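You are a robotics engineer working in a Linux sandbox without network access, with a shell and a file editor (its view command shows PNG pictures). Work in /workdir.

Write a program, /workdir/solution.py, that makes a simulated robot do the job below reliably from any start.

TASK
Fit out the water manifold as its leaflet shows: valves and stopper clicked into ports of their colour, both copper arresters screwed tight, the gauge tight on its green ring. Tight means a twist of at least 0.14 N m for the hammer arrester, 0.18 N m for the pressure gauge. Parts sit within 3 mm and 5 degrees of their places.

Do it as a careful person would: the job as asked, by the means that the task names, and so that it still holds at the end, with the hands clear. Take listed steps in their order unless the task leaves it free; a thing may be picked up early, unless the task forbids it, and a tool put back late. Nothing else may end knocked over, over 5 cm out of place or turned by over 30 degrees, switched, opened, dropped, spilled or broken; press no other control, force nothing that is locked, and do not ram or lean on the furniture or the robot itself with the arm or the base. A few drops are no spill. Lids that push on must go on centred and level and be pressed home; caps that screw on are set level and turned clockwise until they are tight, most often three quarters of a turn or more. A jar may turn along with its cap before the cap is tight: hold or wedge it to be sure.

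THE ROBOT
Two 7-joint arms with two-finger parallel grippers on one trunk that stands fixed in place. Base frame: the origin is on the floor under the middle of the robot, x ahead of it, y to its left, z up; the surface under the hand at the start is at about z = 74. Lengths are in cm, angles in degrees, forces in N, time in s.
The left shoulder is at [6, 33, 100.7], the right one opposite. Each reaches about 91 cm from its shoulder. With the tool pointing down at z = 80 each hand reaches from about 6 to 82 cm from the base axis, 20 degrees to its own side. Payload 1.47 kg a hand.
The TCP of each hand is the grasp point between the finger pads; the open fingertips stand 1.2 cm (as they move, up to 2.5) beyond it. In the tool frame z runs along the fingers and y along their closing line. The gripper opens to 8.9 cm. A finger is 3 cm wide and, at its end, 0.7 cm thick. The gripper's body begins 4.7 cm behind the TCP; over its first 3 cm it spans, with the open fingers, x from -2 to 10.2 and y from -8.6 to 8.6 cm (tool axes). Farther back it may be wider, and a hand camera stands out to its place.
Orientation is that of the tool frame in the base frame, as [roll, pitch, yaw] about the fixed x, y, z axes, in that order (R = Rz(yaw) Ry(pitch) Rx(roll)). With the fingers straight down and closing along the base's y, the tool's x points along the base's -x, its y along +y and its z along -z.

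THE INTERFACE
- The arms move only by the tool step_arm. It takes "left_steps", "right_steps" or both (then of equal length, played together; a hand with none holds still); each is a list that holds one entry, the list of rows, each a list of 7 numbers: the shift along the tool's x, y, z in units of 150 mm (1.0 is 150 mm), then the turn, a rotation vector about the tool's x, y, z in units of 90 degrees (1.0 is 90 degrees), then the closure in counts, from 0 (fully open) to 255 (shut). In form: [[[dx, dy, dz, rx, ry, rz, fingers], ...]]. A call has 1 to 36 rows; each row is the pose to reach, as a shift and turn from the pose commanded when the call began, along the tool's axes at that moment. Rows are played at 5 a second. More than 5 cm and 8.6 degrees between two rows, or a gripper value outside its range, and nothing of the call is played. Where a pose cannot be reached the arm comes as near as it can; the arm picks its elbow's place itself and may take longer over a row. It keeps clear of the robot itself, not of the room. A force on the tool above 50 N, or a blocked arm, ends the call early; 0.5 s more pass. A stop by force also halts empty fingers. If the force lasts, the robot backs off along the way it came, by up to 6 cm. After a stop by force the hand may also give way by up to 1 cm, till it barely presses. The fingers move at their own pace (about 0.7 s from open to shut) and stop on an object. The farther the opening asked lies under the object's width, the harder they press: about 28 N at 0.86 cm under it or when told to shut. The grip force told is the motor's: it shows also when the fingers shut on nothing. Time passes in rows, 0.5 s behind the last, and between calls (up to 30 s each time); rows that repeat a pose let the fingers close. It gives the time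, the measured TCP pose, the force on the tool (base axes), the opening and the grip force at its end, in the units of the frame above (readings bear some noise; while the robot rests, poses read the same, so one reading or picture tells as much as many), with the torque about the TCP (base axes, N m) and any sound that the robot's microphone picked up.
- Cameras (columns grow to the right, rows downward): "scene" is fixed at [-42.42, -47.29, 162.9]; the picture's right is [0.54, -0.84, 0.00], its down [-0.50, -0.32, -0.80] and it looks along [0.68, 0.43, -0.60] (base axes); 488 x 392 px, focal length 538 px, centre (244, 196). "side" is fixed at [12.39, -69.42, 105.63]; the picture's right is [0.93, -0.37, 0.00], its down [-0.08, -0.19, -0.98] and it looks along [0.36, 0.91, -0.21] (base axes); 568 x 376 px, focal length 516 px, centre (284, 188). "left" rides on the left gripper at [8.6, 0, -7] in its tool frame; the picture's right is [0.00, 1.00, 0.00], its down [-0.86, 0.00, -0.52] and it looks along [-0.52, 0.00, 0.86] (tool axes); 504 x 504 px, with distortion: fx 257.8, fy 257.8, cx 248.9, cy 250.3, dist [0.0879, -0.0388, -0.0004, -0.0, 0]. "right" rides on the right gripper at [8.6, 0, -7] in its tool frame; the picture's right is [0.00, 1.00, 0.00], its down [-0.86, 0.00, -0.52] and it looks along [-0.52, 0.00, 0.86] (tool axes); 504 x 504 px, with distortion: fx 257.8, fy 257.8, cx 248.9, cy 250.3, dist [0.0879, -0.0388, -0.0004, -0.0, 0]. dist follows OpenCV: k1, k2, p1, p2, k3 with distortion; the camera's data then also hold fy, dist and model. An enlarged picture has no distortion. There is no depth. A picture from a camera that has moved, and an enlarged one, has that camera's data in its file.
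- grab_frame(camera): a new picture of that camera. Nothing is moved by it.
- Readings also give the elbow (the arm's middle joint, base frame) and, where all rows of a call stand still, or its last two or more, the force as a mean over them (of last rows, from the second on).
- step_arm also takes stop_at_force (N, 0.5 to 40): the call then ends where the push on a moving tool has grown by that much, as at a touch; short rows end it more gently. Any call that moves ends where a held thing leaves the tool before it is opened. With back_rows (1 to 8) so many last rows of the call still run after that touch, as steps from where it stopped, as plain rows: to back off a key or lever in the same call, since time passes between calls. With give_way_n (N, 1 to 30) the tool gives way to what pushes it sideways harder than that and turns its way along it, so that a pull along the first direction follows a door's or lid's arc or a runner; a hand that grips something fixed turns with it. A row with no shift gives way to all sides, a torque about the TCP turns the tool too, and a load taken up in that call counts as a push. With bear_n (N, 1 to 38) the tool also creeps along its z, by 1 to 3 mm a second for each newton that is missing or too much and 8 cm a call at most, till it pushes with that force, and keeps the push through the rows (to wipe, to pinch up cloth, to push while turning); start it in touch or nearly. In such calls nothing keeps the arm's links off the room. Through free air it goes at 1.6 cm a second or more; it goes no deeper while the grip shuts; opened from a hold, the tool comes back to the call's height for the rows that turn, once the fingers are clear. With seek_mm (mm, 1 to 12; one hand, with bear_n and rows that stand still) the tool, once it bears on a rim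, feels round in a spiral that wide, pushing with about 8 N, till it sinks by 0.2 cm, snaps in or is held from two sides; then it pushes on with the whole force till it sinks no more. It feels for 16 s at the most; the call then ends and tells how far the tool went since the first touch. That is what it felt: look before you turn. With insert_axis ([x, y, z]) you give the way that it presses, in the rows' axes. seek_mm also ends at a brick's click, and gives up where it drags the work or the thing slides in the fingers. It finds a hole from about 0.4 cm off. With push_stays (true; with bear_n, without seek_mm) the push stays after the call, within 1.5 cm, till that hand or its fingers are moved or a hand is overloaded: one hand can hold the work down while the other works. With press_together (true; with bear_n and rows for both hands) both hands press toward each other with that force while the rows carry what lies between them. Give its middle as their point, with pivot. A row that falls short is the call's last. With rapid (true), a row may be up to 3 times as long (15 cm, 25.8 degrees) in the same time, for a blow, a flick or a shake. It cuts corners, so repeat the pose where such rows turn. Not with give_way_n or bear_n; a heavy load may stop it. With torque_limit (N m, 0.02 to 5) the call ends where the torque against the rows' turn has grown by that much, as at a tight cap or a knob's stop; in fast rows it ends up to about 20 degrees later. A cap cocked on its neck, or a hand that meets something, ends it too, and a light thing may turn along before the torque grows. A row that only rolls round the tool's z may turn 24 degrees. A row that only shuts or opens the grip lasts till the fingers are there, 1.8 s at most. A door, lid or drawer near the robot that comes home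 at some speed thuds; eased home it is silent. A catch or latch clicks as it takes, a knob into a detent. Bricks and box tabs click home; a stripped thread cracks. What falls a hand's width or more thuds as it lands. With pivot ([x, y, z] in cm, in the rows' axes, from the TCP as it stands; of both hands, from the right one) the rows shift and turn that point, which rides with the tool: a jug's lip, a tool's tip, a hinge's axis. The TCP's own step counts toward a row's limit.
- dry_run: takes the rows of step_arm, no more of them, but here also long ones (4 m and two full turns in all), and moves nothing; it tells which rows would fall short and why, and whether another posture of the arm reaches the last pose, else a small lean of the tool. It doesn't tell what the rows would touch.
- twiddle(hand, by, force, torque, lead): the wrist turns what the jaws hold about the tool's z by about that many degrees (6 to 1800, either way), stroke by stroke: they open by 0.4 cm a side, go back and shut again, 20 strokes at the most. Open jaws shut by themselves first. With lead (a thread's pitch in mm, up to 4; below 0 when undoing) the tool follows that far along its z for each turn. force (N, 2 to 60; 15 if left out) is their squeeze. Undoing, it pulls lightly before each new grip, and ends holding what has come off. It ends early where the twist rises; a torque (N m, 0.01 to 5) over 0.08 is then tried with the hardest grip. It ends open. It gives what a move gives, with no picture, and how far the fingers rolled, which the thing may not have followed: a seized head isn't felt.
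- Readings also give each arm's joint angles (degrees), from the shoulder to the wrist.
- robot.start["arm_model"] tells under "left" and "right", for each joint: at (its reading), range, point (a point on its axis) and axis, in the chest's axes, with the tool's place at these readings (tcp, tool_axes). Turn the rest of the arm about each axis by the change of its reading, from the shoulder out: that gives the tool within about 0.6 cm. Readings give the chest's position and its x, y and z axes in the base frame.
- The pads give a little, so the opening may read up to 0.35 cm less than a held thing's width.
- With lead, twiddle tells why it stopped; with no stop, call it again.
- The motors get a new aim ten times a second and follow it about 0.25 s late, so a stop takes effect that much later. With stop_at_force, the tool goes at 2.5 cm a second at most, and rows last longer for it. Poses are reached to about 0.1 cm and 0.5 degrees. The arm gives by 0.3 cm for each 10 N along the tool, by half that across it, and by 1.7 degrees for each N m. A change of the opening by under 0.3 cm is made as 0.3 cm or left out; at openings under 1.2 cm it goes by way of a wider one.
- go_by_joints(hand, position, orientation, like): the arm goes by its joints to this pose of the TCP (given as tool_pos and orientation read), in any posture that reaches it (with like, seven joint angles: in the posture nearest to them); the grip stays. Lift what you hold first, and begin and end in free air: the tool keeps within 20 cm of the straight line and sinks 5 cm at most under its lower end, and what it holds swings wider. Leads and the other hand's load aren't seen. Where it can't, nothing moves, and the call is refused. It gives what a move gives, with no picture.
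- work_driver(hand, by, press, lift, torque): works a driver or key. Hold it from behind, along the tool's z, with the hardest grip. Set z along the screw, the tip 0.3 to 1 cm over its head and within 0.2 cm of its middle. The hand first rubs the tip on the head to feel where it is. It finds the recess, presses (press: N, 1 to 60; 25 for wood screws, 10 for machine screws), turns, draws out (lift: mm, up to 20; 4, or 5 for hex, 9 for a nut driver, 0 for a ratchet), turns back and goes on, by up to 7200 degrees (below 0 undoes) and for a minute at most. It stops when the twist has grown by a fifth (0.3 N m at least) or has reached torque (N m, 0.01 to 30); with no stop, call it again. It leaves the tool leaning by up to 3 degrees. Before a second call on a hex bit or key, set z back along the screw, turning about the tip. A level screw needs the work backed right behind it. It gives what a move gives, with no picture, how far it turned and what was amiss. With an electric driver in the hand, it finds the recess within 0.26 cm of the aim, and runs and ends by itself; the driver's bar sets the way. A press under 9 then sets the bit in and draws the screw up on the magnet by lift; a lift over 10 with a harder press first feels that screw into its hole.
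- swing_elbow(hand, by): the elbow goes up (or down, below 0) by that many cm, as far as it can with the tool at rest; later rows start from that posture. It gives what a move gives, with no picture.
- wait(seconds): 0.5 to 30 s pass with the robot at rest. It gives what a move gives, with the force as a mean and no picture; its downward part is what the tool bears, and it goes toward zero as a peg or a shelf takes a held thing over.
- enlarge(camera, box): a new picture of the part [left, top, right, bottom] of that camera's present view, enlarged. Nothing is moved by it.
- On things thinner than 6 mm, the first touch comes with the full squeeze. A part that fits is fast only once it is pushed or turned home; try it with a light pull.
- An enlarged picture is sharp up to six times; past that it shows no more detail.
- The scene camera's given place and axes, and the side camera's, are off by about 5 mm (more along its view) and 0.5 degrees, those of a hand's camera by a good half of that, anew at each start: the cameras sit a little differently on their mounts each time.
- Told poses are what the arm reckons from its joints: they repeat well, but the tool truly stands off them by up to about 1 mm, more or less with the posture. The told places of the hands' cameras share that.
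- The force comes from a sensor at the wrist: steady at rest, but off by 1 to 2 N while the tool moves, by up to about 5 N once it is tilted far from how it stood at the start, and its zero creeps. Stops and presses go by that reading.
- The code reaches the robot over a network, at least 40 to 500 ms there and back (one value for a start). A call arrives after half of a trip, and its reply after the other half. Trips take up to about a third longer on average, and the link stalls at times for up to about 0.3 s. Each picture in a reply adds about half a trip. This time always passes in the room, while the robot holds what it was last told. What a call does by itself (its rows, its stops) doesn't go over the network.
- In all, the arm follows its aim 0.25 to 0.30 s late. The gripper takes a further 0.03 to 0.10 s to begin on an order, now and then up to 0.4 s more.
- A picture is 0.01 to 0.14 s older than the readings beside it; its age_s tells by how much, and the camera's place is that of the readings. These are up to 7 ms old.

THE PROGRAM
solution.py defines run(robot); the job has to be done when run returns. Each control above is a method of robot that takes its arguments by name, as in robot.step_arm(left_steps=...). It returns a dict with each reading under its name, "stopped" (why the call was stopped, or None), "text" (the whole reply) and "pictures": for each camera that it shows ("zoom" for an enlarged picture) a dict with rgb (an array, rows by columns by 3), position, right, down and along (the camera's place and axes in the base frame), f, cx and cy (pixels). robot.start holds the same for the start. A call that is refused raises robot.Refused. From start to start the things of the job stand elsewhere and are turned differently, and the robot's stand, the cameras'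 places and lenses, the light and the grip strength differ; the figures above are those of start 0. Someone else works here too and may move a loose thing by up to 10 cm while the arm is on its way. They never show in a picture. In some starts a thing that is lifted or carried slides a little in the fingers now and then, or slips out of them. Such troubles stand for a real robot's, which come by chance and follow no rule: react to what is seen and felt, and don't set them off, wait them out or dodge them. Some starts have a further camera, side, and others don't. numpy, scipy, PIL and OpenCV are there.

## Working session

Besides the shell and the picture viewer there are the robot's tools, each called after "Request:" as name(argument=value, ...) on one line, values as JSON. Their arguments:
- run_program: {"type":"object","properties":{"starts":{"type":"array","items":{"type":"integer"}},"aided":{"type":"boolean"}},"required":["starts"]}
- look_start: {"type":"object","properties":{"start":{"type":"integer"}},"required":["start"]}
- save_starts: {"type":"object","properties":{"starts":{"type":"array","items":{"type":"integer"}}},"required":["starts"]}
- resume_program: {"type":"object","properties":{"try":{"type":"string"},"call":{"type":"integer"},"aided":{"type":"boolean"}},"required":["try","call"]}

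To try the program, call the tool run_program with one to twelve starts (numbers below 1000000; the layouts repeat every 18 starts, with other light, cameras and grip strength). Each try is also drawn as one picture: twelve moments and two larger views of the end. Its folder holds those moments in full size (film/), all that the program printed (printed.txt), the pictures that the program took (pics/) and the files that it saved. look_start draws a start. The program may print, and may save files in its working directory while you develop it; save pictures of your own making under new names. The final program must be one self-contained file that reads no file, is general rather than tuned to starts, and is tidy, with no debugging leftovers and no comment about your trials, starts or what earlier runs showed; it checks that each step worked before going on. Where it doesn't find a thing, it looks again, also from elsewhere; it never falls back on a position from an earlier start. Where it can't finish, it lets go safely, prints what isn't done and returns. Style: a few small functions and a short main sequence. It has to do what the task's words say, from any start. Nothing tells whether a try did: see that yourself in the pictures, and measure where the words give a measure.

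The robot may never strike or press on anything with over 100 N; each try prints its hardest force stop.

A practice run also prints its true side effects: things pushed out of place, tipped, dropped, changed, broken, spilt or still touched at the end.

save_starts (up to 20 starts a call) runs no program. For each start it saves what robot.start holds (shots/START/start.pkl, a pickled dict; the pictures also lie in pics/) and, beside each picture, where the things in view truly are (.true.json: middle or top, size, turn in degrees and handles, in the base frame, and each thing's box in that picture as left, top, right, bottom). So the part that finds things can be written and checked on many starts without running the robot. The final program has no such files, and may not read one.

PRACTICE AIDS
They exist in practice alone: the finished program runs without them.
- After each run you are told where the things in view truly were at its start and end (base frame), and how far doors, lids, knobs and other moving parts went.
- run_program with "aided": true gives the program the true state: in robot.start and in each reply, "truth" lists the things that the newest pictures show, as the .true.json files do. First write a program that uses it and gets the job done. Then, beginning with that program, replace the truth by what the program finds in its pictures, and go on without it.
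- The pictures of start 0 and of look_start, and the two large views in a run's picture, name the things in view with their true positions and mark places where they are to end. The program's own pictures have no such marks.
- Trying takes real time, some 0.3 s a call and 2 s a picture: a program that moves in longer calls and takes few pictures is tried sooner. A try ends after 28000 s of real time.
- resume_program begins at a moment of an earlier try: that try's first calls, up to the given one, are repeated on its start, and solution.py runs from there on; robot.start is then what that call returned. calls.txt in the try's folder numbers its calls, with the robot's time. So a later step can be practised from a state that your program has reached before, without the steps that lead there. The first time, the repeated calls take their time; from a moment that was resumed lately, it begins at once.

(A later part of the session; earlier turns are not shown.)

```bash
cd /workdir; cat src/e_plan.py src/f_run.py
```

```text
# ---------------------------------------------------------------- planning

LIFT = 9.0
YAWS = np.arange(0, 360, 15.0)
PAD_SPOTS = grid((-1.2, -0.8, 0, 0.8, 1.2), [0], (0.6, 1.15, 1.65, 1.95, 2.2))
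Way = namedtuple("Way", "cost arm place axes width opening posture")


def cheapest(ways):
    return min(ways, key=lambda way: way.cost, default=None)


def tilt_cost(tilt):
    return (tilt / 10) ** 2 + 2.5 * np.maximum(np.abs(tilt) - 48, 0)


def ways_to(arms, targets, axes, spots, width, skip, cost):
    """For each turn of the tool, the best way to bring a spot of it down on its target, round a part of this width."""
    bench = arms[0].bench
    place = targets[..., None, :] - spots @ axes.transpose(0, 2, 1)
    openings = np.minimum(width + np.array([1.4, 0.8, 0.4]), OPEN)
    room = np.array([np.minimum(bench.hand_gap(place, axes[:, None], opening, skip), (opening - width) / 2)
                     for opening in openings])
    opening, room = openings[room.argmax(0)], np.minimum(room.max(0), bench.hand_gap(place, axes[:, None], width, skip) + 0.1)
    cost = np.where(room > max(0.12 - 0.06 * len(bench.failures), -0.2), cost + 90 * (0.7 - room), np.inf)
    for failure in bench.failures:
        cost += 60 * (np.linalg.norm(place - failure.place, axis=2) < 2) * ((axes * failure.axes).sum((1, 2)) > 2.9)[:, None]
    best = np.flatnonzero(np.isfinite(cost.min(1)))
    best = best, cost[best].argmin(1)
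    place, axes, opening, cost = place[best], axes[best[0]], opening[best], cost[best]
    ways = []
    for arm in arms:
        q, strain = arm.postures(place, axes, LIFT)
        ways += [Way(cost[k] + strain[k] + 20 * arm.parked(), arm, place[k], axes[k], width, opening[k], q[k])
                 for k in np.flatnonzero(np.isfinite(strain))]
    return ways


def grips_at(arms, part, height, width, yaws, step, skip):
    """The ways to take the part at this height from its tip, with the jaws level."""
    yaw, tilt = grid(yaws, np.arange(-45, 61, step)).T
    axes, target = hand_axes(yaw, tilt), part.at(height)
    edge = np.minimum(PAD_HALF - np.abs(PAD_SPOTS[:, 0]), FINGERTIP - PAD_SPOTS[:, 2])
    off_palm = ((part.hull() - target) @ axes[..., 2].T).min(0)[:, None] + PAD_SPOTS[:, 2] > -4.3
    cost = np.where(off_palm, tilt_cost(tilt)[:, None] + 70 * np.maximum(0.9 - edge, 0), np.inf)
    return ways_to(arms, target, axes, PAD_SPOTS, width, skip, cost)


def grips(arms, part):
    """The ways to take the part, best first: square on its head, from end to end, or else askew or by its collar."""
    kind, across = part.kind, bearing(part.axis) + np.array([0, 180])
    yaws, step = (YAWS, 15) if abs(part.axis[2]) > 0.97 else (across, 5)
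    ways = grips_at(arms, part, kind.hold, 2 * kind.radius, yaws, step, part)
    if abs(part.axis[2]) < 0.35:
        ways += grips_at(arms, part, kind.length / 2, kind.length, across + 90, 15, part)
    if all(way.cost > 120 for way in ways):
        for (radius, low, top, _), skew in product([bit for bit in kind.cylinders if bit[0] > 1], np.arange(-30, 31, 10)):
            width = np.abs(level(skew)) @ [2 * radius, min(top - low, 2 * PAD_HALF), 0] + 0.2
            ways += [way._replace(cost=way.cost + 20 + abs(skew))
                     for way in grips_at(arms, part, (low + top) / 2, width, across + skew, 10, None)]
    return sorted(ways, key=lambda way: way.cost)


def upright_tilt(held):
    """The tilt of the hand that stands the held part on its tip; None if the hand can't tilt so."""
    tilt = np.degrees(np.arctan2(held.axis[0], -held.axis[2]))
    return tilt if abs(held.axis[1]) < 0.5 and abs(tilt) < 66 else None


def seatings(arm, held, width, goal):
    """The ways to set the held part on its seat."""
    tilt = upright_tilt(held)
    if tilt is None:
        return []
    return ways_to([arm], goal.head, hand_axes(YAWS, tilt), held.head[None], width, goal, tilt_cost(tilt))


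def direct_grip(ways, part, goal):
    """The best of these grips from which the part can go straight to its seat, if there is one."""
    best, least, known = None, np.inf, {}
    for way in ways:
        held = part.pinched(way.place, way.axes)
        if way.cost < least and len(known) < 40 and way.width == 2 * part.kind.radius and upright_tilt(held) is not None:
            key = way.arm, round(upright_tilt(held) / 5), *np.round(held.head * 2)
            if key not in known:
                known[key] = cheapest(seatings(way.arm, held, way.width, goal))
            if known[key] and way.cost + known[key].cost < least:
                best, least = way, way.cost + known[key].cost
    return best


def free_spots(arm, count=5):
    """The places on the bench with the most room round them, and each one's cost."""
    bench, around = arm.bench, np.vstack([circle(radius, 0.5, 16)[0] for radius in (1, 3, 5)])
    spots = bench.place(grid(np.arange(FRONT_X + 7, 4, 2), np.arange(-32, WALL_Y - 11, 2), [0]))
    room = bench.gap(spots[:, None] + around, steep=20, cap=3)
    cost, chosen = -25 * room + 0.5 * np.linalg.norm(spots - arm.place, axis=1), []
    for k in np.argsort(cost):
        if room[k] > -1 and all(np.linalg.norm(spots[k] - spots[j]) > 5 for j in chosen):
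            chosen.append(k)
    return spots[chosen[:count]], cost[chosen[:count]]


def layings(arm, fitter):
    """The ways to put the held part down so that the arm fitter can take it well."""
    held, kind = arm.held, arm.held.kind
    tilt = upright_tilt(held) if kind.length < 2.5 * kind.radius else None
    if tilt is None:
        tilt = np.degrees(np.arctan(held.axis[2] / held.axis[0]) if abs(held.axis[1]) < 0.5 else np.arcsin(arm.axes[2, 0]))
    upright = hand_axes(0, tilt)
    height = max(-underside(kind, np.zeros(3), upright @ held.axis),
                 0.1 - ((hand_points(arm.width)[0] - held.head) @ upright[2]).min())
    spots, cost = free_spots(arm)
    which, yaw = grid(range(len(spots)), YAWS).T
    heads, axes, cost = spots[which.astype(int)] + (height + 0.05) * UP, hand_axes(yaw, tilt), cost[which.astype(int)]
    if abs((upright @ held.axis)[2]) < 0.5:
        after = hand_axes(bearing(-axes @ held.axis), 45)
        place = heads - after @ [-0.8, 0, 1.65] + 0.3 * UP
        cost = cost + np.minimum(fitter.postures(place, after, LIFT)[1] + 300 * (arm.bench.hand_gap(place, after, 5) < 0.5), 300)
    return ways_to([arm], heads, axes, held.head[None], arm.width, None, cost[:, None])


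def strokes(arms, goal):
    """The best way to take the part on its seat for turning, and how far the hand can turn it clockwise."""
    best, least, width, top = None, np.inf, 2 * goal.kind.radius, goal.at(goal.kind.length + 0.5)
    for tilt in (0, -12, 12, -24, 24, -36, 36):
        free = arms[0].bench.hand_gap(top, hand_axes(YAWS, tilt), width + 0.9, goal) > 0.25
        for arm in arms if 2.5 * abs(tilt) < least else ():
            first, strain = arm.postures(np.tile(top, (len(YAWS), 1)), hand_axes(YAWS, tilt), LIFT)
            q, going, arc = first, np.isfinite(strain), np.zeros(len(YAWS))
            for step in range(9):
                last, (q, reached) = q, arm.chain.inverse(top, hand_axes(YAWS - 15 * step, tilt), q, 6)
                going &= reached & np.roll(free, step) & (arm.limb_room(q, arm.other.home) > 0) & (np.abs(q - last).max(1) < 50)
                arc[going] = 15 * step
            cost = np.where(arc >= 30, strain + 2.5 * abs(tilt) + 1.2 * (120 - arc) + 10 * arm.parked(), np.inf)
            k = cost.argmin()
            if cost[k] < least:
                best, least = (Way(cost[k], arm, top, hand_axes(YAWS[k], tilt), width, width + 0.9, first[k]), arc[k]), cost[k]
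    if best is None:
        raise Trouble(f"no room to turn the {goal.kind.name}")
    return best


# ---------------------------------------------------------------- looking round

def nearest(arms, target, parked=0):
    """The arms in the order of their nearness to the target; a parked one counts as that much farther."""
    return sorted(arms, key=lambda arm: np.linalg.norm(arm.chain.shoulder - target) + parked * arm.parked())


def look(arms, target, radius, count=2):
    for arm in nearest(arms, target, parked=20):
        with suppress(Trouble):
            return arm.look(target, radius, count)
    raise Trouble("no place to look from")


def locate(arms):
    """Finds the manifold roughly, from where the hands are or with them tilted."""
    robot, bench, views = arms[0].robot, arms[0].bench, []
    for tilt in (0, 20, -40):
        for arm in arms:
            if tilt:
                arm.move(axes=arm.axes @ Rotation.from_euler("y", tilt, degrees=True).as_matrix(), stop_at_force=10)
            box = [0, 0, *arm.lens["rgb"].shape[1::-1]]
            views.append(View(robot.enlarge(camera=arm.side, box=box)["pictures"]["zoom"]))
        if find_manifold(views, bench):
            return
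    raise Trouble("the manifold was not found")


def measure(arms):
    """Measures the manifold's place, by touch and by sight, and calibrates the cameras on it."""
    bench, views = arms[0].bench, {}
    for arm in nearest(arms, bench.origin)[::-1]:
        views[arm] = arm.look(bench.origin + 3 * UP, 15, 4, turning=300)
    every = sum(views.values(), [])
    find_manifold(every, bench)
    port = bench.place(PORTS[0] * [1, 1, 0] + PORT_TOP * UP)
    bench.origin[2] += press(arms, port, 4) - port[2]
    calibrate(views, bench)
    for arm in arms:
        arm.bench_colour = bench_colour(views[arm], bench)


def tiles(bench, near):
    """The middles of pictures that cover the bench, the nearest first."""
    centres = bench.place(grid(range(-21, 8, 14), range(-42, 29, 14), [1.3]))
    return sorted(centres, key=lambda centre: np.linalg.norm((centre - near) * [1.8, 1, 0]))


def survey(arms):
    """Looks over the bench until all parts and the block are found."""
    bench, every = arms[0].bench, []
    for centre in tiles(bench, bench.place(np.array([-15, 0, 0])))[:12]:
        if bench.missing():
            with suppress(Trouble):
                every += look(arms, centre, 12.5)
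                take_stock(every[-2:], bench, centre, 10.5)
    find_block(every, bench)


def look_closely(arms, part, thorough=False):
    """The part as it lies now, or None if it isn't there."""
    bench, centre = arms[0].bench, part.at(part.kind.length / 2)
    take_stock(look(arms, centre, 7, 2 + thorough), bench, centre, 6, thorough)
    here = [other for other in bench.loose if np.linalg.norm(other.at(other.kind.length / 2) - centre) < 2.5]
    sure = [other for other in here if other.score > SURE - 0.05 * thorough]
    bench.loose = [other for other in bench.loose if other in sure or other not in here and other is not part]
    return max((other for other in sure if other.kind is part.kind), key=lambda other: other.score, default=None)


def find(arms, kind, near):
    """A loose part of this kind, seen from close by. The search spreads out from near."""
    bench = arms[0].bench
    doubt = lambda part: sum(np.linalg.norm(way.place - part.head) < 4 for way in bench.failures) - part.score
    for thorough in (False, True):
        for centre in [near * [1, 1, 0] + (bench.origin[2] + 1.3) * UP] + tiles(bench, near):
            for _ in range(4):
                known = min((part for part in bench.loose if part.kind is kind), key=doubt, default=None)
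                if known and (part := look_closely(arms, known, thorough)):
                    return part
                centre = known.head if known and known.score > SURE else centre
            with suppress(Trouble):
                take_stock(look(arms, centre, 12.5, 2 + thorough), bench, centre, 10.5, thorough)
    raise Trouble(f"no {kind.name} was found")


def is_on_seat(arms, arm, goal):
    """Whether the part shows on its seat, from where the hand is or else from two sides."""
    if sight_again(arm, goal):
        return True
    strayed = lambda heads, axes: 1 - axes[:, 2]
    seen = best_fit(goal.kind, np.r_[goal.head, goal.axis][None], look(arms, goal.at(goal.kind.length / 2), 6), strayed)
    return seen.score > HINT and np.hypot(*(seen.head - goal.head)[:2]) < 0.4


# ---------------------------------------------------------------- handling

def hover(way, opening=None):
    """Brings the hand over the way's pose."""
    if opening is not None:
        way.arm.move(opening=opening)
    way.arm.travel(way.posture)


def press(arms, point, force):
    """Presses on the point from above with shut fingers. Returns the height at which they bear on it."""
    yaw, tilt = grid(YAWS[::2], range(-30, 31, 15)).T
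    tip = np.array([[0, 0, FINGERTIP]]) 
    axes = hand_axes(yaw, tilt)
    sag = PAD_HALF * np.abs(np.sin(np.radians(tilt)))
    way = cheapest(ways_to(arms, point + 0.4 * UP + np.outer(sag, UP), axes, tip, 0, None, 10 * np.abs(tilt)[:, None]))
    if way is None:
        raise Trouble("no way to press there")
    arm, down = way.arm, (-UP @ way.axes).tolist()
    hover(way, 0)
    arm.lower(way.place - 1.5 * UP, way.axes, force=3)
    arm.move(rest=12, bear_n=force)
    height = placed(hand_points(0)[0], arm.place, arm.axes)[:, 2].min()
    arm.rise(LIFT)
    return height


def pick(way, part):
    arm, bench = way.arm, way.arm.bench
    hover(way, way.opening)
    doubted = any(np.linalg.norm(other.place - way.place) < 3 for other in bench.failures)
    bench.failures.append(way)
    if not doubted and not sight_again(arm, part):
        raise Trouble(f"the {part.kind.name} is not where it was")
    if arm.lower(way.place, way.axes) > 0.3:
        raise Trouble(f"the fingers met something at the {part.kind.name}")
    arm.move(opening=0)
    if not -0.9 < arm.width - way.width < 0.4:
        raise Trouble(f"the {part.kind.name} was not gripped well")
    bench.failures.pop()
    bench.loose.remove(part)
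    arm.held = part.pinched(arm.place, arm.axes)
    arm.rise(LIFT)


def let_go(arm, opening):
    arm.held = None
    arm.move(opening=opening)
    arm.rise(LIFT)


def lay_down(arms, arm):
    """Puts the held part on a free place of the bench."""
    way = cheapest(layings(arm, nearest(arms, arm.bench.origin)[0]))
    if way is None:
        raise Trouble(f"no place to put the {arm.held.kind.name} down")
    hover(way)
    arm.lower(way.place, way.axes, force=4)
    arm.bench.loose.append(arm.held.moved(arm.place, arm.axes))
    let_go(arm, way.opening)


def insert(arm, goal):
    """Sets the held part on its seat, pushes it in and lets go. Returns whether it clicked home."""
    kind = goal.kind
    for _ in range(3):
        for sighted in (False, True):
            ways = seatings(arm, arm.held, arm.width, goal)
            way = cheapest(w._replace(cost=w.cost + np.abs(w.posture - arm.q).max() / (1 if sighted else 10)) for w in ways)
            if way is None:
                raise Trouble(f"the {kind.name} can't be seated from this grip")
            hover(way)
            if not sighted:
                sight_held(arm)
        if arm.lower(way.place + (kind.entry + 0.3) * UP, way.axes, force=4) < 1:
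            arm.move(rest=1, bear_n=kind.push, seek_mm=4, insert_axis=(-UP @ way.axes).tolist())
            arm.check_hold()
            clicked, tip = "snap" in arm.heard, arm.held.moved(arm.place, arm.axes).at(0) - goal.at(0)
            if clicked or -0.6 < tip[2] < max(kind.entry - 0.5, 0.7) and np.hypot(*tip[:2]) < 0.6:
                let_go(arm, way.opening)
                return clicked and tip[2] < 0.5
        arm.bench.failures.append(way)
        arm.rise(LIFT - 2)
    raise Trouble(f"the {kind.name} did not go in")


def screw(arms, goal):
    """Turns the part clockwise, stroke by stroke, until it is tight."""
    way, arc = strokes(arms, goal)
    arm, name = way.arm, goal.kind.name
    hover(way, way.opening)
    if arm.lower(way.place, way.axes) > 0.3:
        raise Trouble(f"the fingers met something at the {name}")
    snug, pace = False, 20 if way.axes[2, 2] < -0.999 else 8
    for _ in range(int(6 * 360 / arc)):
        arm.move(opening=0)
        if abs(arm.width - way.width) > 0.45:
            raise Trouble(f"the {name} was not gripped well")
        turn = min(arc, 45) if snug else arc
        free = arm.move(way.place - 0.12 * UP, turned(-turn) @ way.axes, turn=2 if snug else pace,
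                        torque_limit=goal.kind.twist if snug else 0.1)
        tight, snug = snug and not free, snug or not free
        arm.move(opening=way.opening)
        if tight:
            return arm.rise(LIFT)
        arm.move(way.place, way.axes, turn=pace)
    raise Trouble(f"the {name} did not get tight")


# ---------------------------------------------------------------- the job

def fetch(arms, goal, near):
    """Takes a part for this seat so that it can go there, laying it or its neighbours anew where need be."""
    bench = arms[0].bench
    for _ in range(5):
        part = find(arms, goal.kind, near)
        ways, near = grips(arms, part), part.head
        if way := direct_grip(ways, part, goal):
            pick(way, part)
            return way.arm
        for other in [] if ways else sorted(bench.loose, key=lambda other: np.linalg.norm(other.head - near)):
            if other is not part and np.linalg.norm(other.head - near) < 9 and grips(arms, other):
                part = look_closely(arms, other)
                ways = grips(arms, part) if part else []
                break
        if not ways:
            bench.failures.append(Way(0, None, near, np.eye(3), 0, 0, None))
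            raise Trouble(f"there is no way to grip the {goal.kind.name}")
        pick(ways[0], part)
        lay_down(arms, ways[0].arm)
    raise Trouble(f"the {goal.kind.name} can't be taken the right way round")


def fasten(arms, goal, clicked):
    """Makes a part fast that stands on its seat."""
    if goal.kind.twist:
        screw(arms, goal)
    top = goal.at(goal.kind.length)
    if not clicked and not goal.kind.bore and abs(press(arms, top, 5 if goal.kind.twist else 30) - top[2]) > 0.2:
        raise Trouble(f"the {goal.kind.name} is not home")


def clear_hands(arms):
    """Brings the hands up from the work, empty."""
    for arm in arms:
        if not arm.held and arm.opening == 0 and arm.width > 0.4:
            arm.move(opening=min(arm.width + 0.8, OPEN))
        if arm.place[2] < BENCH_Z + 20 and arm.room(arm.q[None])[0] < 1.9:
            arm.rise(LIFT)
        if arm.held:
            lay_down(arms, arm)


def fit(arms, kind, seat):
    """Fits one part, trying anew after each mishap."""
    bench = arms[0].bench
    goal = Part(kind, bench.place(seat) + kind.middle * UP, UP)
    worker, standing, clicked = nearest(arms, goal.head)[0], False, False
    for attempt in range(8):
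        try:
            near = worker.place
            clear_hands(arms)
            if not standing:
                worker = fetch(arms, goal, near)
                clicked = insert(worker, goal)
            standing = is_on_seat(arms, worker, goal)
            if standing:
                bench.fitted.append(goal)
                fasten(arms, goal, clicked)
                bench.failures.clear()
                return
        except (Trouble, worker.robot.Refused) as trouble:
            print(f"{kind.name}, attempt {attempt + 1}: {trouble}")
            bench.fitted = [part for part in bench.fitted if part is not goal]
    raise Trouble(f"the {kind.name} could not be fitted")


def run(robot):
    bench = Bench()
    arms = [Arm(robot, side, bench) for side in ("left", "right")]
    arms[0].other, arms[1].other = arms[::-1]
    bench.columns = [Solid(arm.chain.shoulder + 8 * UP, 0, (0, 0), 7.5) for arm in arms]
    try:
        locate(arms)
        for arm in arms:
            arm.choose_home()
        measure(arms)
        survey(arms)
        for kind, seat in LEAFLET:
            fit(arms, kind, seat)
    except (Trouble, robot.Refused) as trouble:
        print(f"Stopped: {trouble}. Not fitted:", ", ".join(kind.name for kind, _ in LEAFLET[len(bench.fitted):]))
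    with suppress(Trouble, robot.Refused):
        clear_hands(arms)
        for arm in arms:
            arm.park()
```

```bash
cd /workdir; cat devlog.py; echo ------; cat dev.py; echo -----; cat t11.py; echo -----; cat fake.py; echo ----; cat pp.py; echo; cat t9.py; echo; cat t6.py; cat data.py; cat t12.py; nproc; free -g
```

```text
# ---- dev wrapper
import time as _time, traceback as _tb, functools as _ft, builtins as _bi
np.set_printoptions(precision=2, suppress=True, linewidth=200)
_LOG = open("log.txt", "w"); _S = dict(t=0, truth=[], depth=0, pics=0, bench=None)
def _log(*a): _bi.print(f"{_S['t']:6.1f}", " " * _S['depth'], *a, file=_LOG, flush=True)
def print(*a): _log("PRINT", *a); _bi.print(int(_S['t']), *[str(x)[:110] for x in a])
def _fmt(v):
    b = _S['bench']
    if isinstance(v, Part): return f"<{v.kind.name} {b.local(v.head) if v.head[2] > 50 else v.head} {v.axis} {v.score:.2f}{_err(v) if v.head[2] > 50 else ''}>"
    if isinstance(v, Way): return f"<{v.arm and v.arm.side} c{v.cost:.0f} {b.local(v.place)} yaw{bearing(v.axes[:,0]):.0f} tilt{np.degrees(np.arcsin(v.axes[2,0])):.0f} w{v.width:.1f}/{v.opening:.1f} q{np.round(v.posture).astype(int).tolist()}>"
    if isinstance(v, Kind): return v.name
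    if isinstance(v, Arm): return v.side
    if isinstance(v, tuple): return " ".join(map(_fmt, v))
    if isinstance(v, list): return "" if v and isinstance(v[0], Arm) else f"[{len(v)}]" + (_fmt(v[0]) if v and isinstance(v[0], Way) else "")
    if isinstance(v, np.ndarray) and v.shape == (3,) and v[2] > 50 and b.origin is not None: return str(b.local(v))
    return f"{v:.2f}" if isinstance(v, float) else "" if isinstance(v, (Bench, dict)) else str(v)
def _err(p):
    key = {"red valve": "cartridge", "blue valve": "cartridge"}.get(p.kind.name, p.kind.name)
    c = [t for t in _S['truth'] if key in t['name']]
    if not c: return ""
    m = p.at(p.kind.length / 2); t = min(c, key=lambda t: np.linalg.norm(m - t['centre']))
    return f" err{m - t['centre']} tilt{np.degrees(np.arccos(p.axis[2])):.0f}/{t['tilt']}"
def _wrap(name):
    f = globals()[name]
    def g(*a, **k):
        _log(name, _fmt(a)); _S['depth'] += 1; t0 = _time.process_time()
        try: r = f(*a, **k)
        finally: _S['depth'] -= 1
        if name == "sight_held": _log("=", _fmt(a[0].held), _fmt(a[0].held.moved(a[0].place, a[0].axes)))
        elif name == "survey": [_log("  stock", _fmt(p)) for p in _S['bench'].loose]; _log("  block", _S['bench'].block and _fmt(_S['bench'].block[0].top))
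        elif name == "measure": _log("= origin", _S['bench'].origin, _S['bench'].yaw, [x.eye_error for x in a[0]])
        elif r is not None: _log("=", _fmt(r), f"({_time.process_time() - t0:.1f}s)")
        return r
    globals()[name] = g
for _n in "measure survey look_closely is_on_seat press pick lay_down insert screw grips direct_grip strokes sight_again sight_held fit".split(): _wrap(_n)
_bf = best_fit
def best_fit(*a):
    r = _bf(*a)
    if len(a[2]) == 1: _log("  one view", _fmt(r))
    return r
_B0 = Bench.__init__
def _B1(s): _B0(s); _S['bench'] = s
Bench.__init__ = _B1
class _Robot:
    def __init__(s, r): s.r, s.start, s.Refused, s.n = r, r.start, r.Refused, 0
    def __getattr__(s, name):
        def call(**k):
            s.n += 1
            try: r = getattr(s.r, name)(**k)
            except s.Refused as e: _log("REFUSED", name, e); raise
            _S['t'] = r.get('time', _S['t']); b = _S['bench']
            if r.get('truth'): _S['truth'] = r['truth']
            if name == "enlarge": _S['pics'] += 1; _log(f"#{s.n} pic{_S['pics']}", k['camera']); return r
            h = k.get('hand') or ('left' if 'left_steps' in k else 'right'); p = np.array(r[h + '_tool_pos'])
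            opts = {a: v for a, v in k.items() if a in ('bear_n', 'stop_at_force', 'torque_limit', 'seek_mm')}
            extra = f"dq{np.abs(np.array(k['like']) - r[h + '_joint angles']).max():.0f}" if 'like' in k else f"F{r[h + '_force']} T{r[h + '_ft_torque'][2]}"
            _log(f"#{s.n} {name[:4]} {h[0]}", b.local(p) if b.origin is not None else p, r[h + '_orientation'], f"w{r[h + '_width']}", extra, opts or "", (r['stopped'] or "").split("; the comm")[0][-70:], r.get('heard') or "")
            if r['stopped'] and ('block' in r['stopped'] or '50' in r['stopped'] or name != 'step_arm') or 'crack' in str(r.get('heard')): print("!!", s.n, name, r['stopped'], r.get('heard'))
            return r
        return call
_run = run
def run(robot):
    t0 = _time.time()
    try: _run(_Robot(robot))
    except Exception: _log(_tb.format_exc()); _bi.print(_tb.format_exc()[-600:])
    print("END fitted", len(_S['bench'].fitted), "pics", _S['pics'], "cpu", int(_time.process_time()), "real", int(_time.time() - t0))
------
import json, cv2, numpy as np
def load(path):
    p=json.load(open(path.replace('.png','.json')))
    for k in ('position','right','down','along'): p[k]=np.array(p[k])
    p['rgb']=cv2.imread(path)[:,:,::-1].copy()
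    return p
def ray(p,u,v):
    d=p['along']+p['right']*(u-p['cx'])/p['f']+p['down']*(v-p['cy'])/p['f']; return d/np.linalg.norm(d)
def onz(p,u,v,z):
    d=ray(p,u,v); return p['position']+d*(z-p['position'][2])/d[2]
def onx(p,u,v,x,ax=0):
    d=ray(p,u,v); return p['position']+d*(x-p['position'][ax])/d[ax]
def tri(obs):
    A=np.zeros((3,3));b=np.zeros(3)
    for p,u,v in obs:
        d=ray(p,u,v); M=np.eye(3)-np.outer(d,d); A+=M;b+=M@p['position']
    return np.linalg.solve(A,b)
np.set_printoptions(precision=2,suppress=True,linewidth=160)
OFF={0:(0,0),1:(5,0),2:(5,0),3:(0,0),4:(-5,5),5:(10,0),6:(15,5),7:(0,0),8:(0,0),9:(0,0),10:(0,10),11:(10,5),12:(-5,0),13:(-5,5),14:(-5,5),15:(10,0),16:(20,0),17:(10,0)}
-----
"""whole control flow on a kinematic stand-in with vision patched out"""
import sys,os,pickle,numpy as np,copy
from scipy.spatial.transform import Rotation as Rot
import t9
n=int(sys.argv[1]); t9.world(n); loose,block,origin,yaw=pickle.load(open(f'tmp/w{n}.pkl','rb')); start=t9.get(n)['start']
src=open('solution.py').read(); os.makedirs(f'tmp/f{n}',exist_ok=True); os.chdir(f'tmp/f{n}'); G={}; exec(src,G); Part=G['Part']
K={k.name:k for k,_ in G['LEAFLET']}; world=[Part(K[k],h,a,s) for k,h,a,s in loose if s>.6]
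class Fake:
    class Refused(Exception): pass
    def __init__(s): s.start=start; s.r=dict(start); s.ch={h:G['Chain'](start,h) for h in ('left','right')}; s.held=None; s.turn=0
    def pose(s,h): return np.array(s.r[h+'_tool_pos']),Rot.from_euler('xyz',s.r[h+'_orientation'],degrees=True).as_matrix()
    def put(s,h,p,R,q):
        if s.held:
            p0,R0=s.pose(h); s.held.head=p+R@R0.T@(s.held.head-p0); s.held.axis=R@R0.T@s.held.axis
        s.r=dict(s.r,stopped=None,heard=None); s.r[h+'_tool_pos']=list(p); s.r[h+'_orientation']=Rot.from_matrix(R).as_euler('xyz',degrees=True).round(2).tolist(); s.r[h+'_joint angles']=list(q); return s.r
    def go_by_joints(s,hand,position,orientation,like):
        s.r['time']+=1.2+np.abs(np.array(like)-s.r[hand+'_joint angles']).max()/52
        return s.put(hand,np.array(position),Rot.from_euler('xyz',orientation,degrees=True).as_matrix(),like)
    def step_arm(s,**k):
        h='left' if 'left_steps' in k else 'right'; rows=np.array(k[h+'_steps'][0]); row=rows[-1]; p,R=s.pose(h); s.r['time']+=.5+.2*len(rows)
        d=np.diff(np.vstack([np.zeros(7),rows]),axis=0); roll=np.abs(d[:,:5]).max()<1e-2
        assert len(rows)<=36 and np.linalg.norm(d[:,:3],axis=1).max()*15<5 and np.linalg.norm(d[:,3:6],axis=1).max()*90<(24 if roll else 8.6),rows
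        p=p+R@row[:3]*15; R=R@Rot.from_rotvec(row[3:6]*90,degrees=True).as_matrix(); w=8.88*(1-row[6]/255)
        if 'seek_mm' in k: p=p-[0,0,s.held.kind.entry+.3]
        elif 'bear_n' in k: p=p+[0,0,1.1]
        q,ok=s.ch[h].inverse(p[None],R[None],np.array([s.r[h+'_joint angles']],float),30)
        if not ok[0]: G['print']('UNREACHED',q[0].round())
        r=s.put(h,p,R,q[0])
        if w<.1 and r[h+'_width']>.1 and not s.held:
            c=[x for x in world if min(np.linalg.norm(x.at(t)-p) for t in (x.kind.hold,x.kind.length/2,x.kind.length))<2.8]
            s.held=min(c,key=lambda x:np.linalg.norm(x.head-p)) if c else None
        if w>.1: s.held=None
        r[h+'_width']=round(w if not s.held else s.held.kind.length if abs(s.held.axis@R[:,1])>.7 else 2*s.held.kind.radius,2)
        if 'seek_mm' in k: r['stopped']='sank'; r['heard']='snap' if k['bear_n']>20 else None; s.held.score=0; s.turn=0
        if 'torque_limit' in k:
            s.turn+=1
            if s.turn>3: r['stopped']='torque'
        return r
    def enlarge(s,camera,box): return dict(pictures=dict(zoom=start['pictures'][camera]))
def fm(v,b): b.origin=origin.copy() if b.origin is None else b.origin; b.yaw=yaw; return True
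def ts(v,b,c,r,th=False):
    near=lambda p,r:np.hypot(*(p.head-c)[:2])<r
    b.loose=[p for p in b.loose if not near(p,r)]+[copy.copy(p) for p in world if p.score and near(p,r)]
def fb(v,b): b.block=[G['Solid'](*x) for x in block]
G.update(View=lambda *a:None,find_manifold=fm,calibrate=lambda *a:None,bench_colour=lambda *a:None,take_stock=ts,find_block=fb,sight_again=lambda *a:True,sight_held=lambda a:None)
G['run'](Fake())
-----
"""kinematic stand-in for quick offline checks"""
import pickle,numpy as np
from scipy.spatial.transform import Rotation
class Fake:
    class Refused(Exception): pass
    def __init__(s,n,G):
        s.start=pickle.load(open(f'shots/{n}/start.pkl','rb')); s.r=dict(s.start); s.G=G
        import json,glob
        s.start['truth']=[t for f in glob.glob(f'shots/{n}/pics/*.true.json') for t in json.load(open(f))['things']]
        s.ch={h:G['Chain'](s.start,h) for h in ('left','right')}
    def put(s,h,p,R,q):
        s.r=dict(s.r); s.r[h+'_tool_pos']=list(p); s.r[h+'_orientation']=list(Rotation.from_matrix(R).as_euler('xyz',degrees=True)); s.r[h+'_joint angles']=list(q); return s.r
    def go_by_joints(s,hand,position,orientation,like):
        s.r['time']+=1.2+np.abs(np.array(like)-s.r[hand+'_joint angles']).max()/52
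        return s.put(hand,position,Rotation.from_euler('xyz',orientation,degrees=True).as_matrix(),like)
    def step_arm(s,**k): return s.r
    def enlarge(s,camera,box): return dict(s.r,pictures=dict(zoom=s.start['pictures'][camera]),truth=s.start['truth'])
----
"""pp.py run_dir picnumbers... -> tmp/m.png"""
import sys,glob,cv2,re
from data import sheet
r=sys.argv[1]; F=sorted(glob.glob(f'runs/{r}/pics/*_zoom.png'),key=lambda f:int(re.findall(r'(\d+)_zoom',f)[0]))
ns=[int(a) for a in sys.argv[2:]]
sheet([cv2.imread(F[n-1])[:,:,::-1] for n in ns],cols=min(4,len(ns)),size=340,labels=ns)

from data import *
import time,sys,glob
exec(''.join(open(f).read() for f in sorted(glob.glob('src/[a-z]_*.py'))))
class A: pass
class Rb: pass
def world(n):
    d=get(n); L=d['log']; b=Bench(); b.origin=d['origin'].copy(); r=Rb(); r.start=d['start']
    arms=[Arm(r,s,b) for s in ('left','right')]; arms[0].other,arms[1].other=arms[::-1]
    b.columns=[Solid(a.chain.shoulder+8*UP,0,(0,0),7.5) for a in arms]
    try: b.loose,b.block,b.origin,b.yaw=pickle.load(open(f'tmp/w{n}.pkl','rb')); K={k.name:k for k,_ in LEAFLET}; b.loose=[Part(K[k],h,a,s) for k,h,a,s in b.loose]; b.block=[Solid(*s) for s in b.block]
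    except FileNotFoundError:
        V={a:[View(l['pic']) for l in L if l['tag']=='calib' and l['hand']==a.side] for a in arms}
        calibrate(V,b); col={a.side:(bench_colour(V[a],b),a.eye_error) for a in arms}; allv=[View(l['pic'],*col[l['hand']]) for l in L if l['tag'][0]=='tile']
        find_block(allv,b)
        P=[l for l in L if l['tag'][0]=='part']
        for c in dict.fromkeys(tuple(l['tag'][2]) for l in P):
            vs=[View(l['pic'],*col[l['hand']]) for l in P if tuple(l['tag'][2])==c]
            if len(vs)>1: take_stock(vs,b,np.array(c),6)
        pickle.dump(([(p.kind.name,p.head,p.axis,p.score) for p in b.loose],[tuple(s) for s in b.block],b.origin,b.yaw),open(f'tmp/w{n}.pkl','wb'))
    for a in arms: a.choose_home()
    for a in arms: a.q=a.home; a.place,a.axes=(v[0] for v in a.chain.forward(a.q[None])[:2])
    return b,arms
def W(w): return f"{w.arm.side[0]} c{w.cost:.0f} y{bearing(w.axes[:,0]):.0f} t{np.degrees(np.arcsin(w.axes[2,0])):.0f} o{w.opening-w.width:.1f} w{w.width:.1f}"
if __name__=='__main__':
  for n in map(int,sys.argv[1:]):
    b,arms=world(n); print('==',n,{k.name:v for k,v in b.missing().items()},len(b.loose))
    for kind,seat in LEAFLET:
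        goal=Part(kind,b.place(seat)+kind.middle*UP,UP); t0=time.time()
        ps=[p for p in b.parts() if p.kind is kind and p in b.loose]
        if not ps: continue
        p=max(ps,key=lambda p:p.score); ws=grips(arms,p); t1=time.time(); w=direct_grip(ws,p,goal); s=''
        b.loose.remove(p)
        if w: s='direct '+W(w)+' -> '+W(cheapest(seatings(w.arm,p.pinched(w.place,w.axes),w.width,goal)))
        elif ws:
            w=ws[0]; a=w.arm; old=a.place,a.axes; a.held=p.pinched(w.place,w.axes); a.width=w.width; a.place,a.axes=w.place,w.axes
            l=cheapest(layings(a,arms[0])); s='RELAY '+W(w)+' -> '+(W(l)+str(b.local(l.place)) if l else 'NONE'); a.held=None; a.place,a.axes=old
        else: s='NO GRIP'
        b.fitted.append(goal)
        if kind.twist: w,arc=strokes(arms,goal); s+=f' turn {W(w)} arc{arc}'
        print(f'{kind.name[:5]} {b.local(p.head).round(0)} h{bearing(p.axis):.0f} z{p.axis[2]:.1f} {t1-t0:.1f}+{time.time()-t1:.1f}s {s}')

from data import *
import time,sys
exec(''.join(open('src/'+f).read() for f in ('a_model.py','b_arm.py','c_see.py','d_parts.py')))
class A: pass
def setup(n):
    d=get(n); L=d['log']; b=Bench(); b.origin=d['origin'].copy()
    arms={h:A() for h in ('left','right')}
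    V={arms[h]:[View(l['pic']) for l in L if l['tag']=='calib' and l['hand']==h] for h in arms}
    calibrate(V,b)
    for a in V: a.col=bench_colour(V[a],b)
    return d,b,arms
def draw(v,parts):
    im=v.rgb.copy()
    for p in parts:
        pts,runs,ew,*_=p.kind.outlines; t=unit(v.eye-p.head); s=unit(np.cross(p.axis,t)); F=np.stack([np.cross(s,p.axis),s,p.axis],-1)
        w=ew[int(round(np.degrees(np.arccos(p.axis@t))/5))]
        for u in v.pixels(p.head+pts[w>0]@F.T): cv2.circle(im,tuple(np.round(u).astype(int).tolist()),1,(0,255,0) if p.score>.5 else (255,0,255),-1)
        cv2.putText(im,f'{p.kind.name[:3]} {p.score:.2f}',tuple(v.pixels(p.head).astype(int).tolist()),0,.6,(255,255,0),2)
    return im
NAME={'valve cartridge':(RED,BLUE),'blanking stopper':(STOPPER,),'sealing ring':(RING,),'hammer arrester':(ARRESTER,),'pressure gauge':(GAUGE,)}
mid=lambda p:p.at(p.kind.length/2)
if __name__=='__main__':
  ims=[]
  for n in map(int,sys.argv[1:]):
    d,b,arms=setup(n); L=[l for l in d['log'] if l['tag'][0]=='tile']; allv=[]; t0=time.time()
    for tag in dict.fromkeys((l['tag'],l['hand']) for l in L):
        g=[l for l in L if (l['tag'],l['hand'])==tag][:2]
        if len(g)<2: continue
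        vs=[View(l['pic'],arms[l['hand']].col,arms[l['hand']].eye_error) for l in g]; allv+=vs
        take_stock(vs,b,b.place(np.array([*tag[0][1:],1.3])),11)
        for p in b.loose:
            if not hasattr(p,'v'): p.v=vs[0]
    t1=time.time(); find_block(allv,b)
    print(n,'t',round(t1-t0,1),round(time.time()-t1,1),'block',b.block and (b.block[0].top-d['origin'],b.block[0].yaw.round(1)),'missing',{k.name:v for k,v in b.missing().items()},sorted(round(float(p.score),2) for p in b.loose)[:4])
    for p in b.loose:
        e=min((mid(p)-t['centre'] for t in d['truth'] if p.kind in NAME.get(t['name'],())),key=np.linalg.norm)
        if np.abs(e).max()>.25: print('   ',p.kind.name,round(p.score,2),b.local(p.head),e); ims.append(draw(p.v,[p]))
    for t in d['truth']:
        if t['name'] in NAME and not any(np.linalg.norm(mid(p)-t['centre'])<1 for p in b.loose): print('    missed',t['name'],b.local(np.array(t['centre'])))
  if ims: sheet(ims[:12],cols=4,size=400)
import pickle,glob,cv2,numpy as np
def get(n):
    d=pickle.load(open(sorted(glob.glob(f'runs/*_start{n}/data.pkl'))[-1],'rb'))
    for l in d['log']: l['pic']['rgb']=cv2.imdecode(l['pic']['rgb'],1)
    return d
def sheet(ims,out='tmp/m.png',cols=4,size=400,labels=None):
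    t=[cv2.resize(np.ascontiguousarray(i[:,:,::-1]),(size,size),interpolation=cv2.INTER_AREA if i.shape[0]>size else cv2.INTER_NEAREST) for i in ims]
    for k,l in enumerate(labels or []): cv2.putText(t[k],str(l),(3,14),0,.45,(0,255,255),1)
    while len(t)%cols: t.append(t[0]*0)
    cv2.imwrite(out,np.vstack([np.hstack(t[k:k+cols]) for k in range(0,len(t),cols)]))
np.set_printoptions(precision=2,suppress=True,linewidth=170)
from t9 import *
def topview(b,c,pts=None,S=28):
    im=np.full((400,400,3),255,np.uint8); P=lambda p:np.round(200+S*(np.asarray(p)[...,:2]-c[:2])*[1,-1]).astype(np.int32)
    for s in sorted(b.solids(),key=lambda s:s.top[2]):
        a=np.radians(np.arange(0,360,10)+5); q=np.stack([np.sign(np.cos(a))*s.half[0]+s.rounding*np.cos(a),np.sign(np.sin(a))*s.half[1]+s.rounding*np.sin(a),0*a],1)
        g=int(np.clip(240-35*(s.top[2]-74),30,255)); cv2.fillPoly(im,[P(s.top+q@turned(s.yaw).T)],(g,g,255) if s.owner else (g,g,g))
    for p in [] if pts is None else pts:
        if p[2]<79.5: cv2.circle(im,tuple(P(p).tolist()),2,(255,0,0) if p[2]<76.2 else (0,200,0),-1)
    return im
ims=[];lab=[]
for n,loc in ((18,(-11,3,1)),(23,(-10,9,2)),(25,(-11,-2,1))):
    b,arms=world(n); p=min(b.parts(),key=lambda p:np.linalg.norm(b.local(p.head)-loc)); k=p.kind; ac=bearing(p.axis)+np.array([0,180])
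    for h,w,yaws,skip in ((k.hold,2.8,ac,p),(k.length/2,k.length,ac+90,p),(1.87,2.44,ac,None),(0.31,1.6,ac,None)):
        yaw,tilt=grid(yaws,np.arange(-45,61,5)).T; axes=hand_axes(yaw,tilt); place=p.at(h)-PAD_SPOTS@axes.transpose(0,2,1)
        r=np.minimum(b.hand_gap(place,axes[:,None],w+.4,skip),b.hand_gap(place,axes[:,None],w,skip)+.1); i,j=np.unravel_index(r.argmax(),r.shape)
        ims.append(topview(b,p.head,placed(np.vstack(hand_points(w+.4)),place[i,j],axes[i]))); lab.append(f'{n} h{h:.1f} room{r.max():.2f} t{tilt[i]} {PAD_SPOTS[j]}')
for i,l in zip(ims,lab): cv2.putText(i,l,(3,14),0,.45,(0,0,0),1)
sheet(ims,cols=4,size=360)
2
               total        used        free      shared  buff/cache   available
Mem:               3           0           3           0           0           3
Swap:              0           0           0
```

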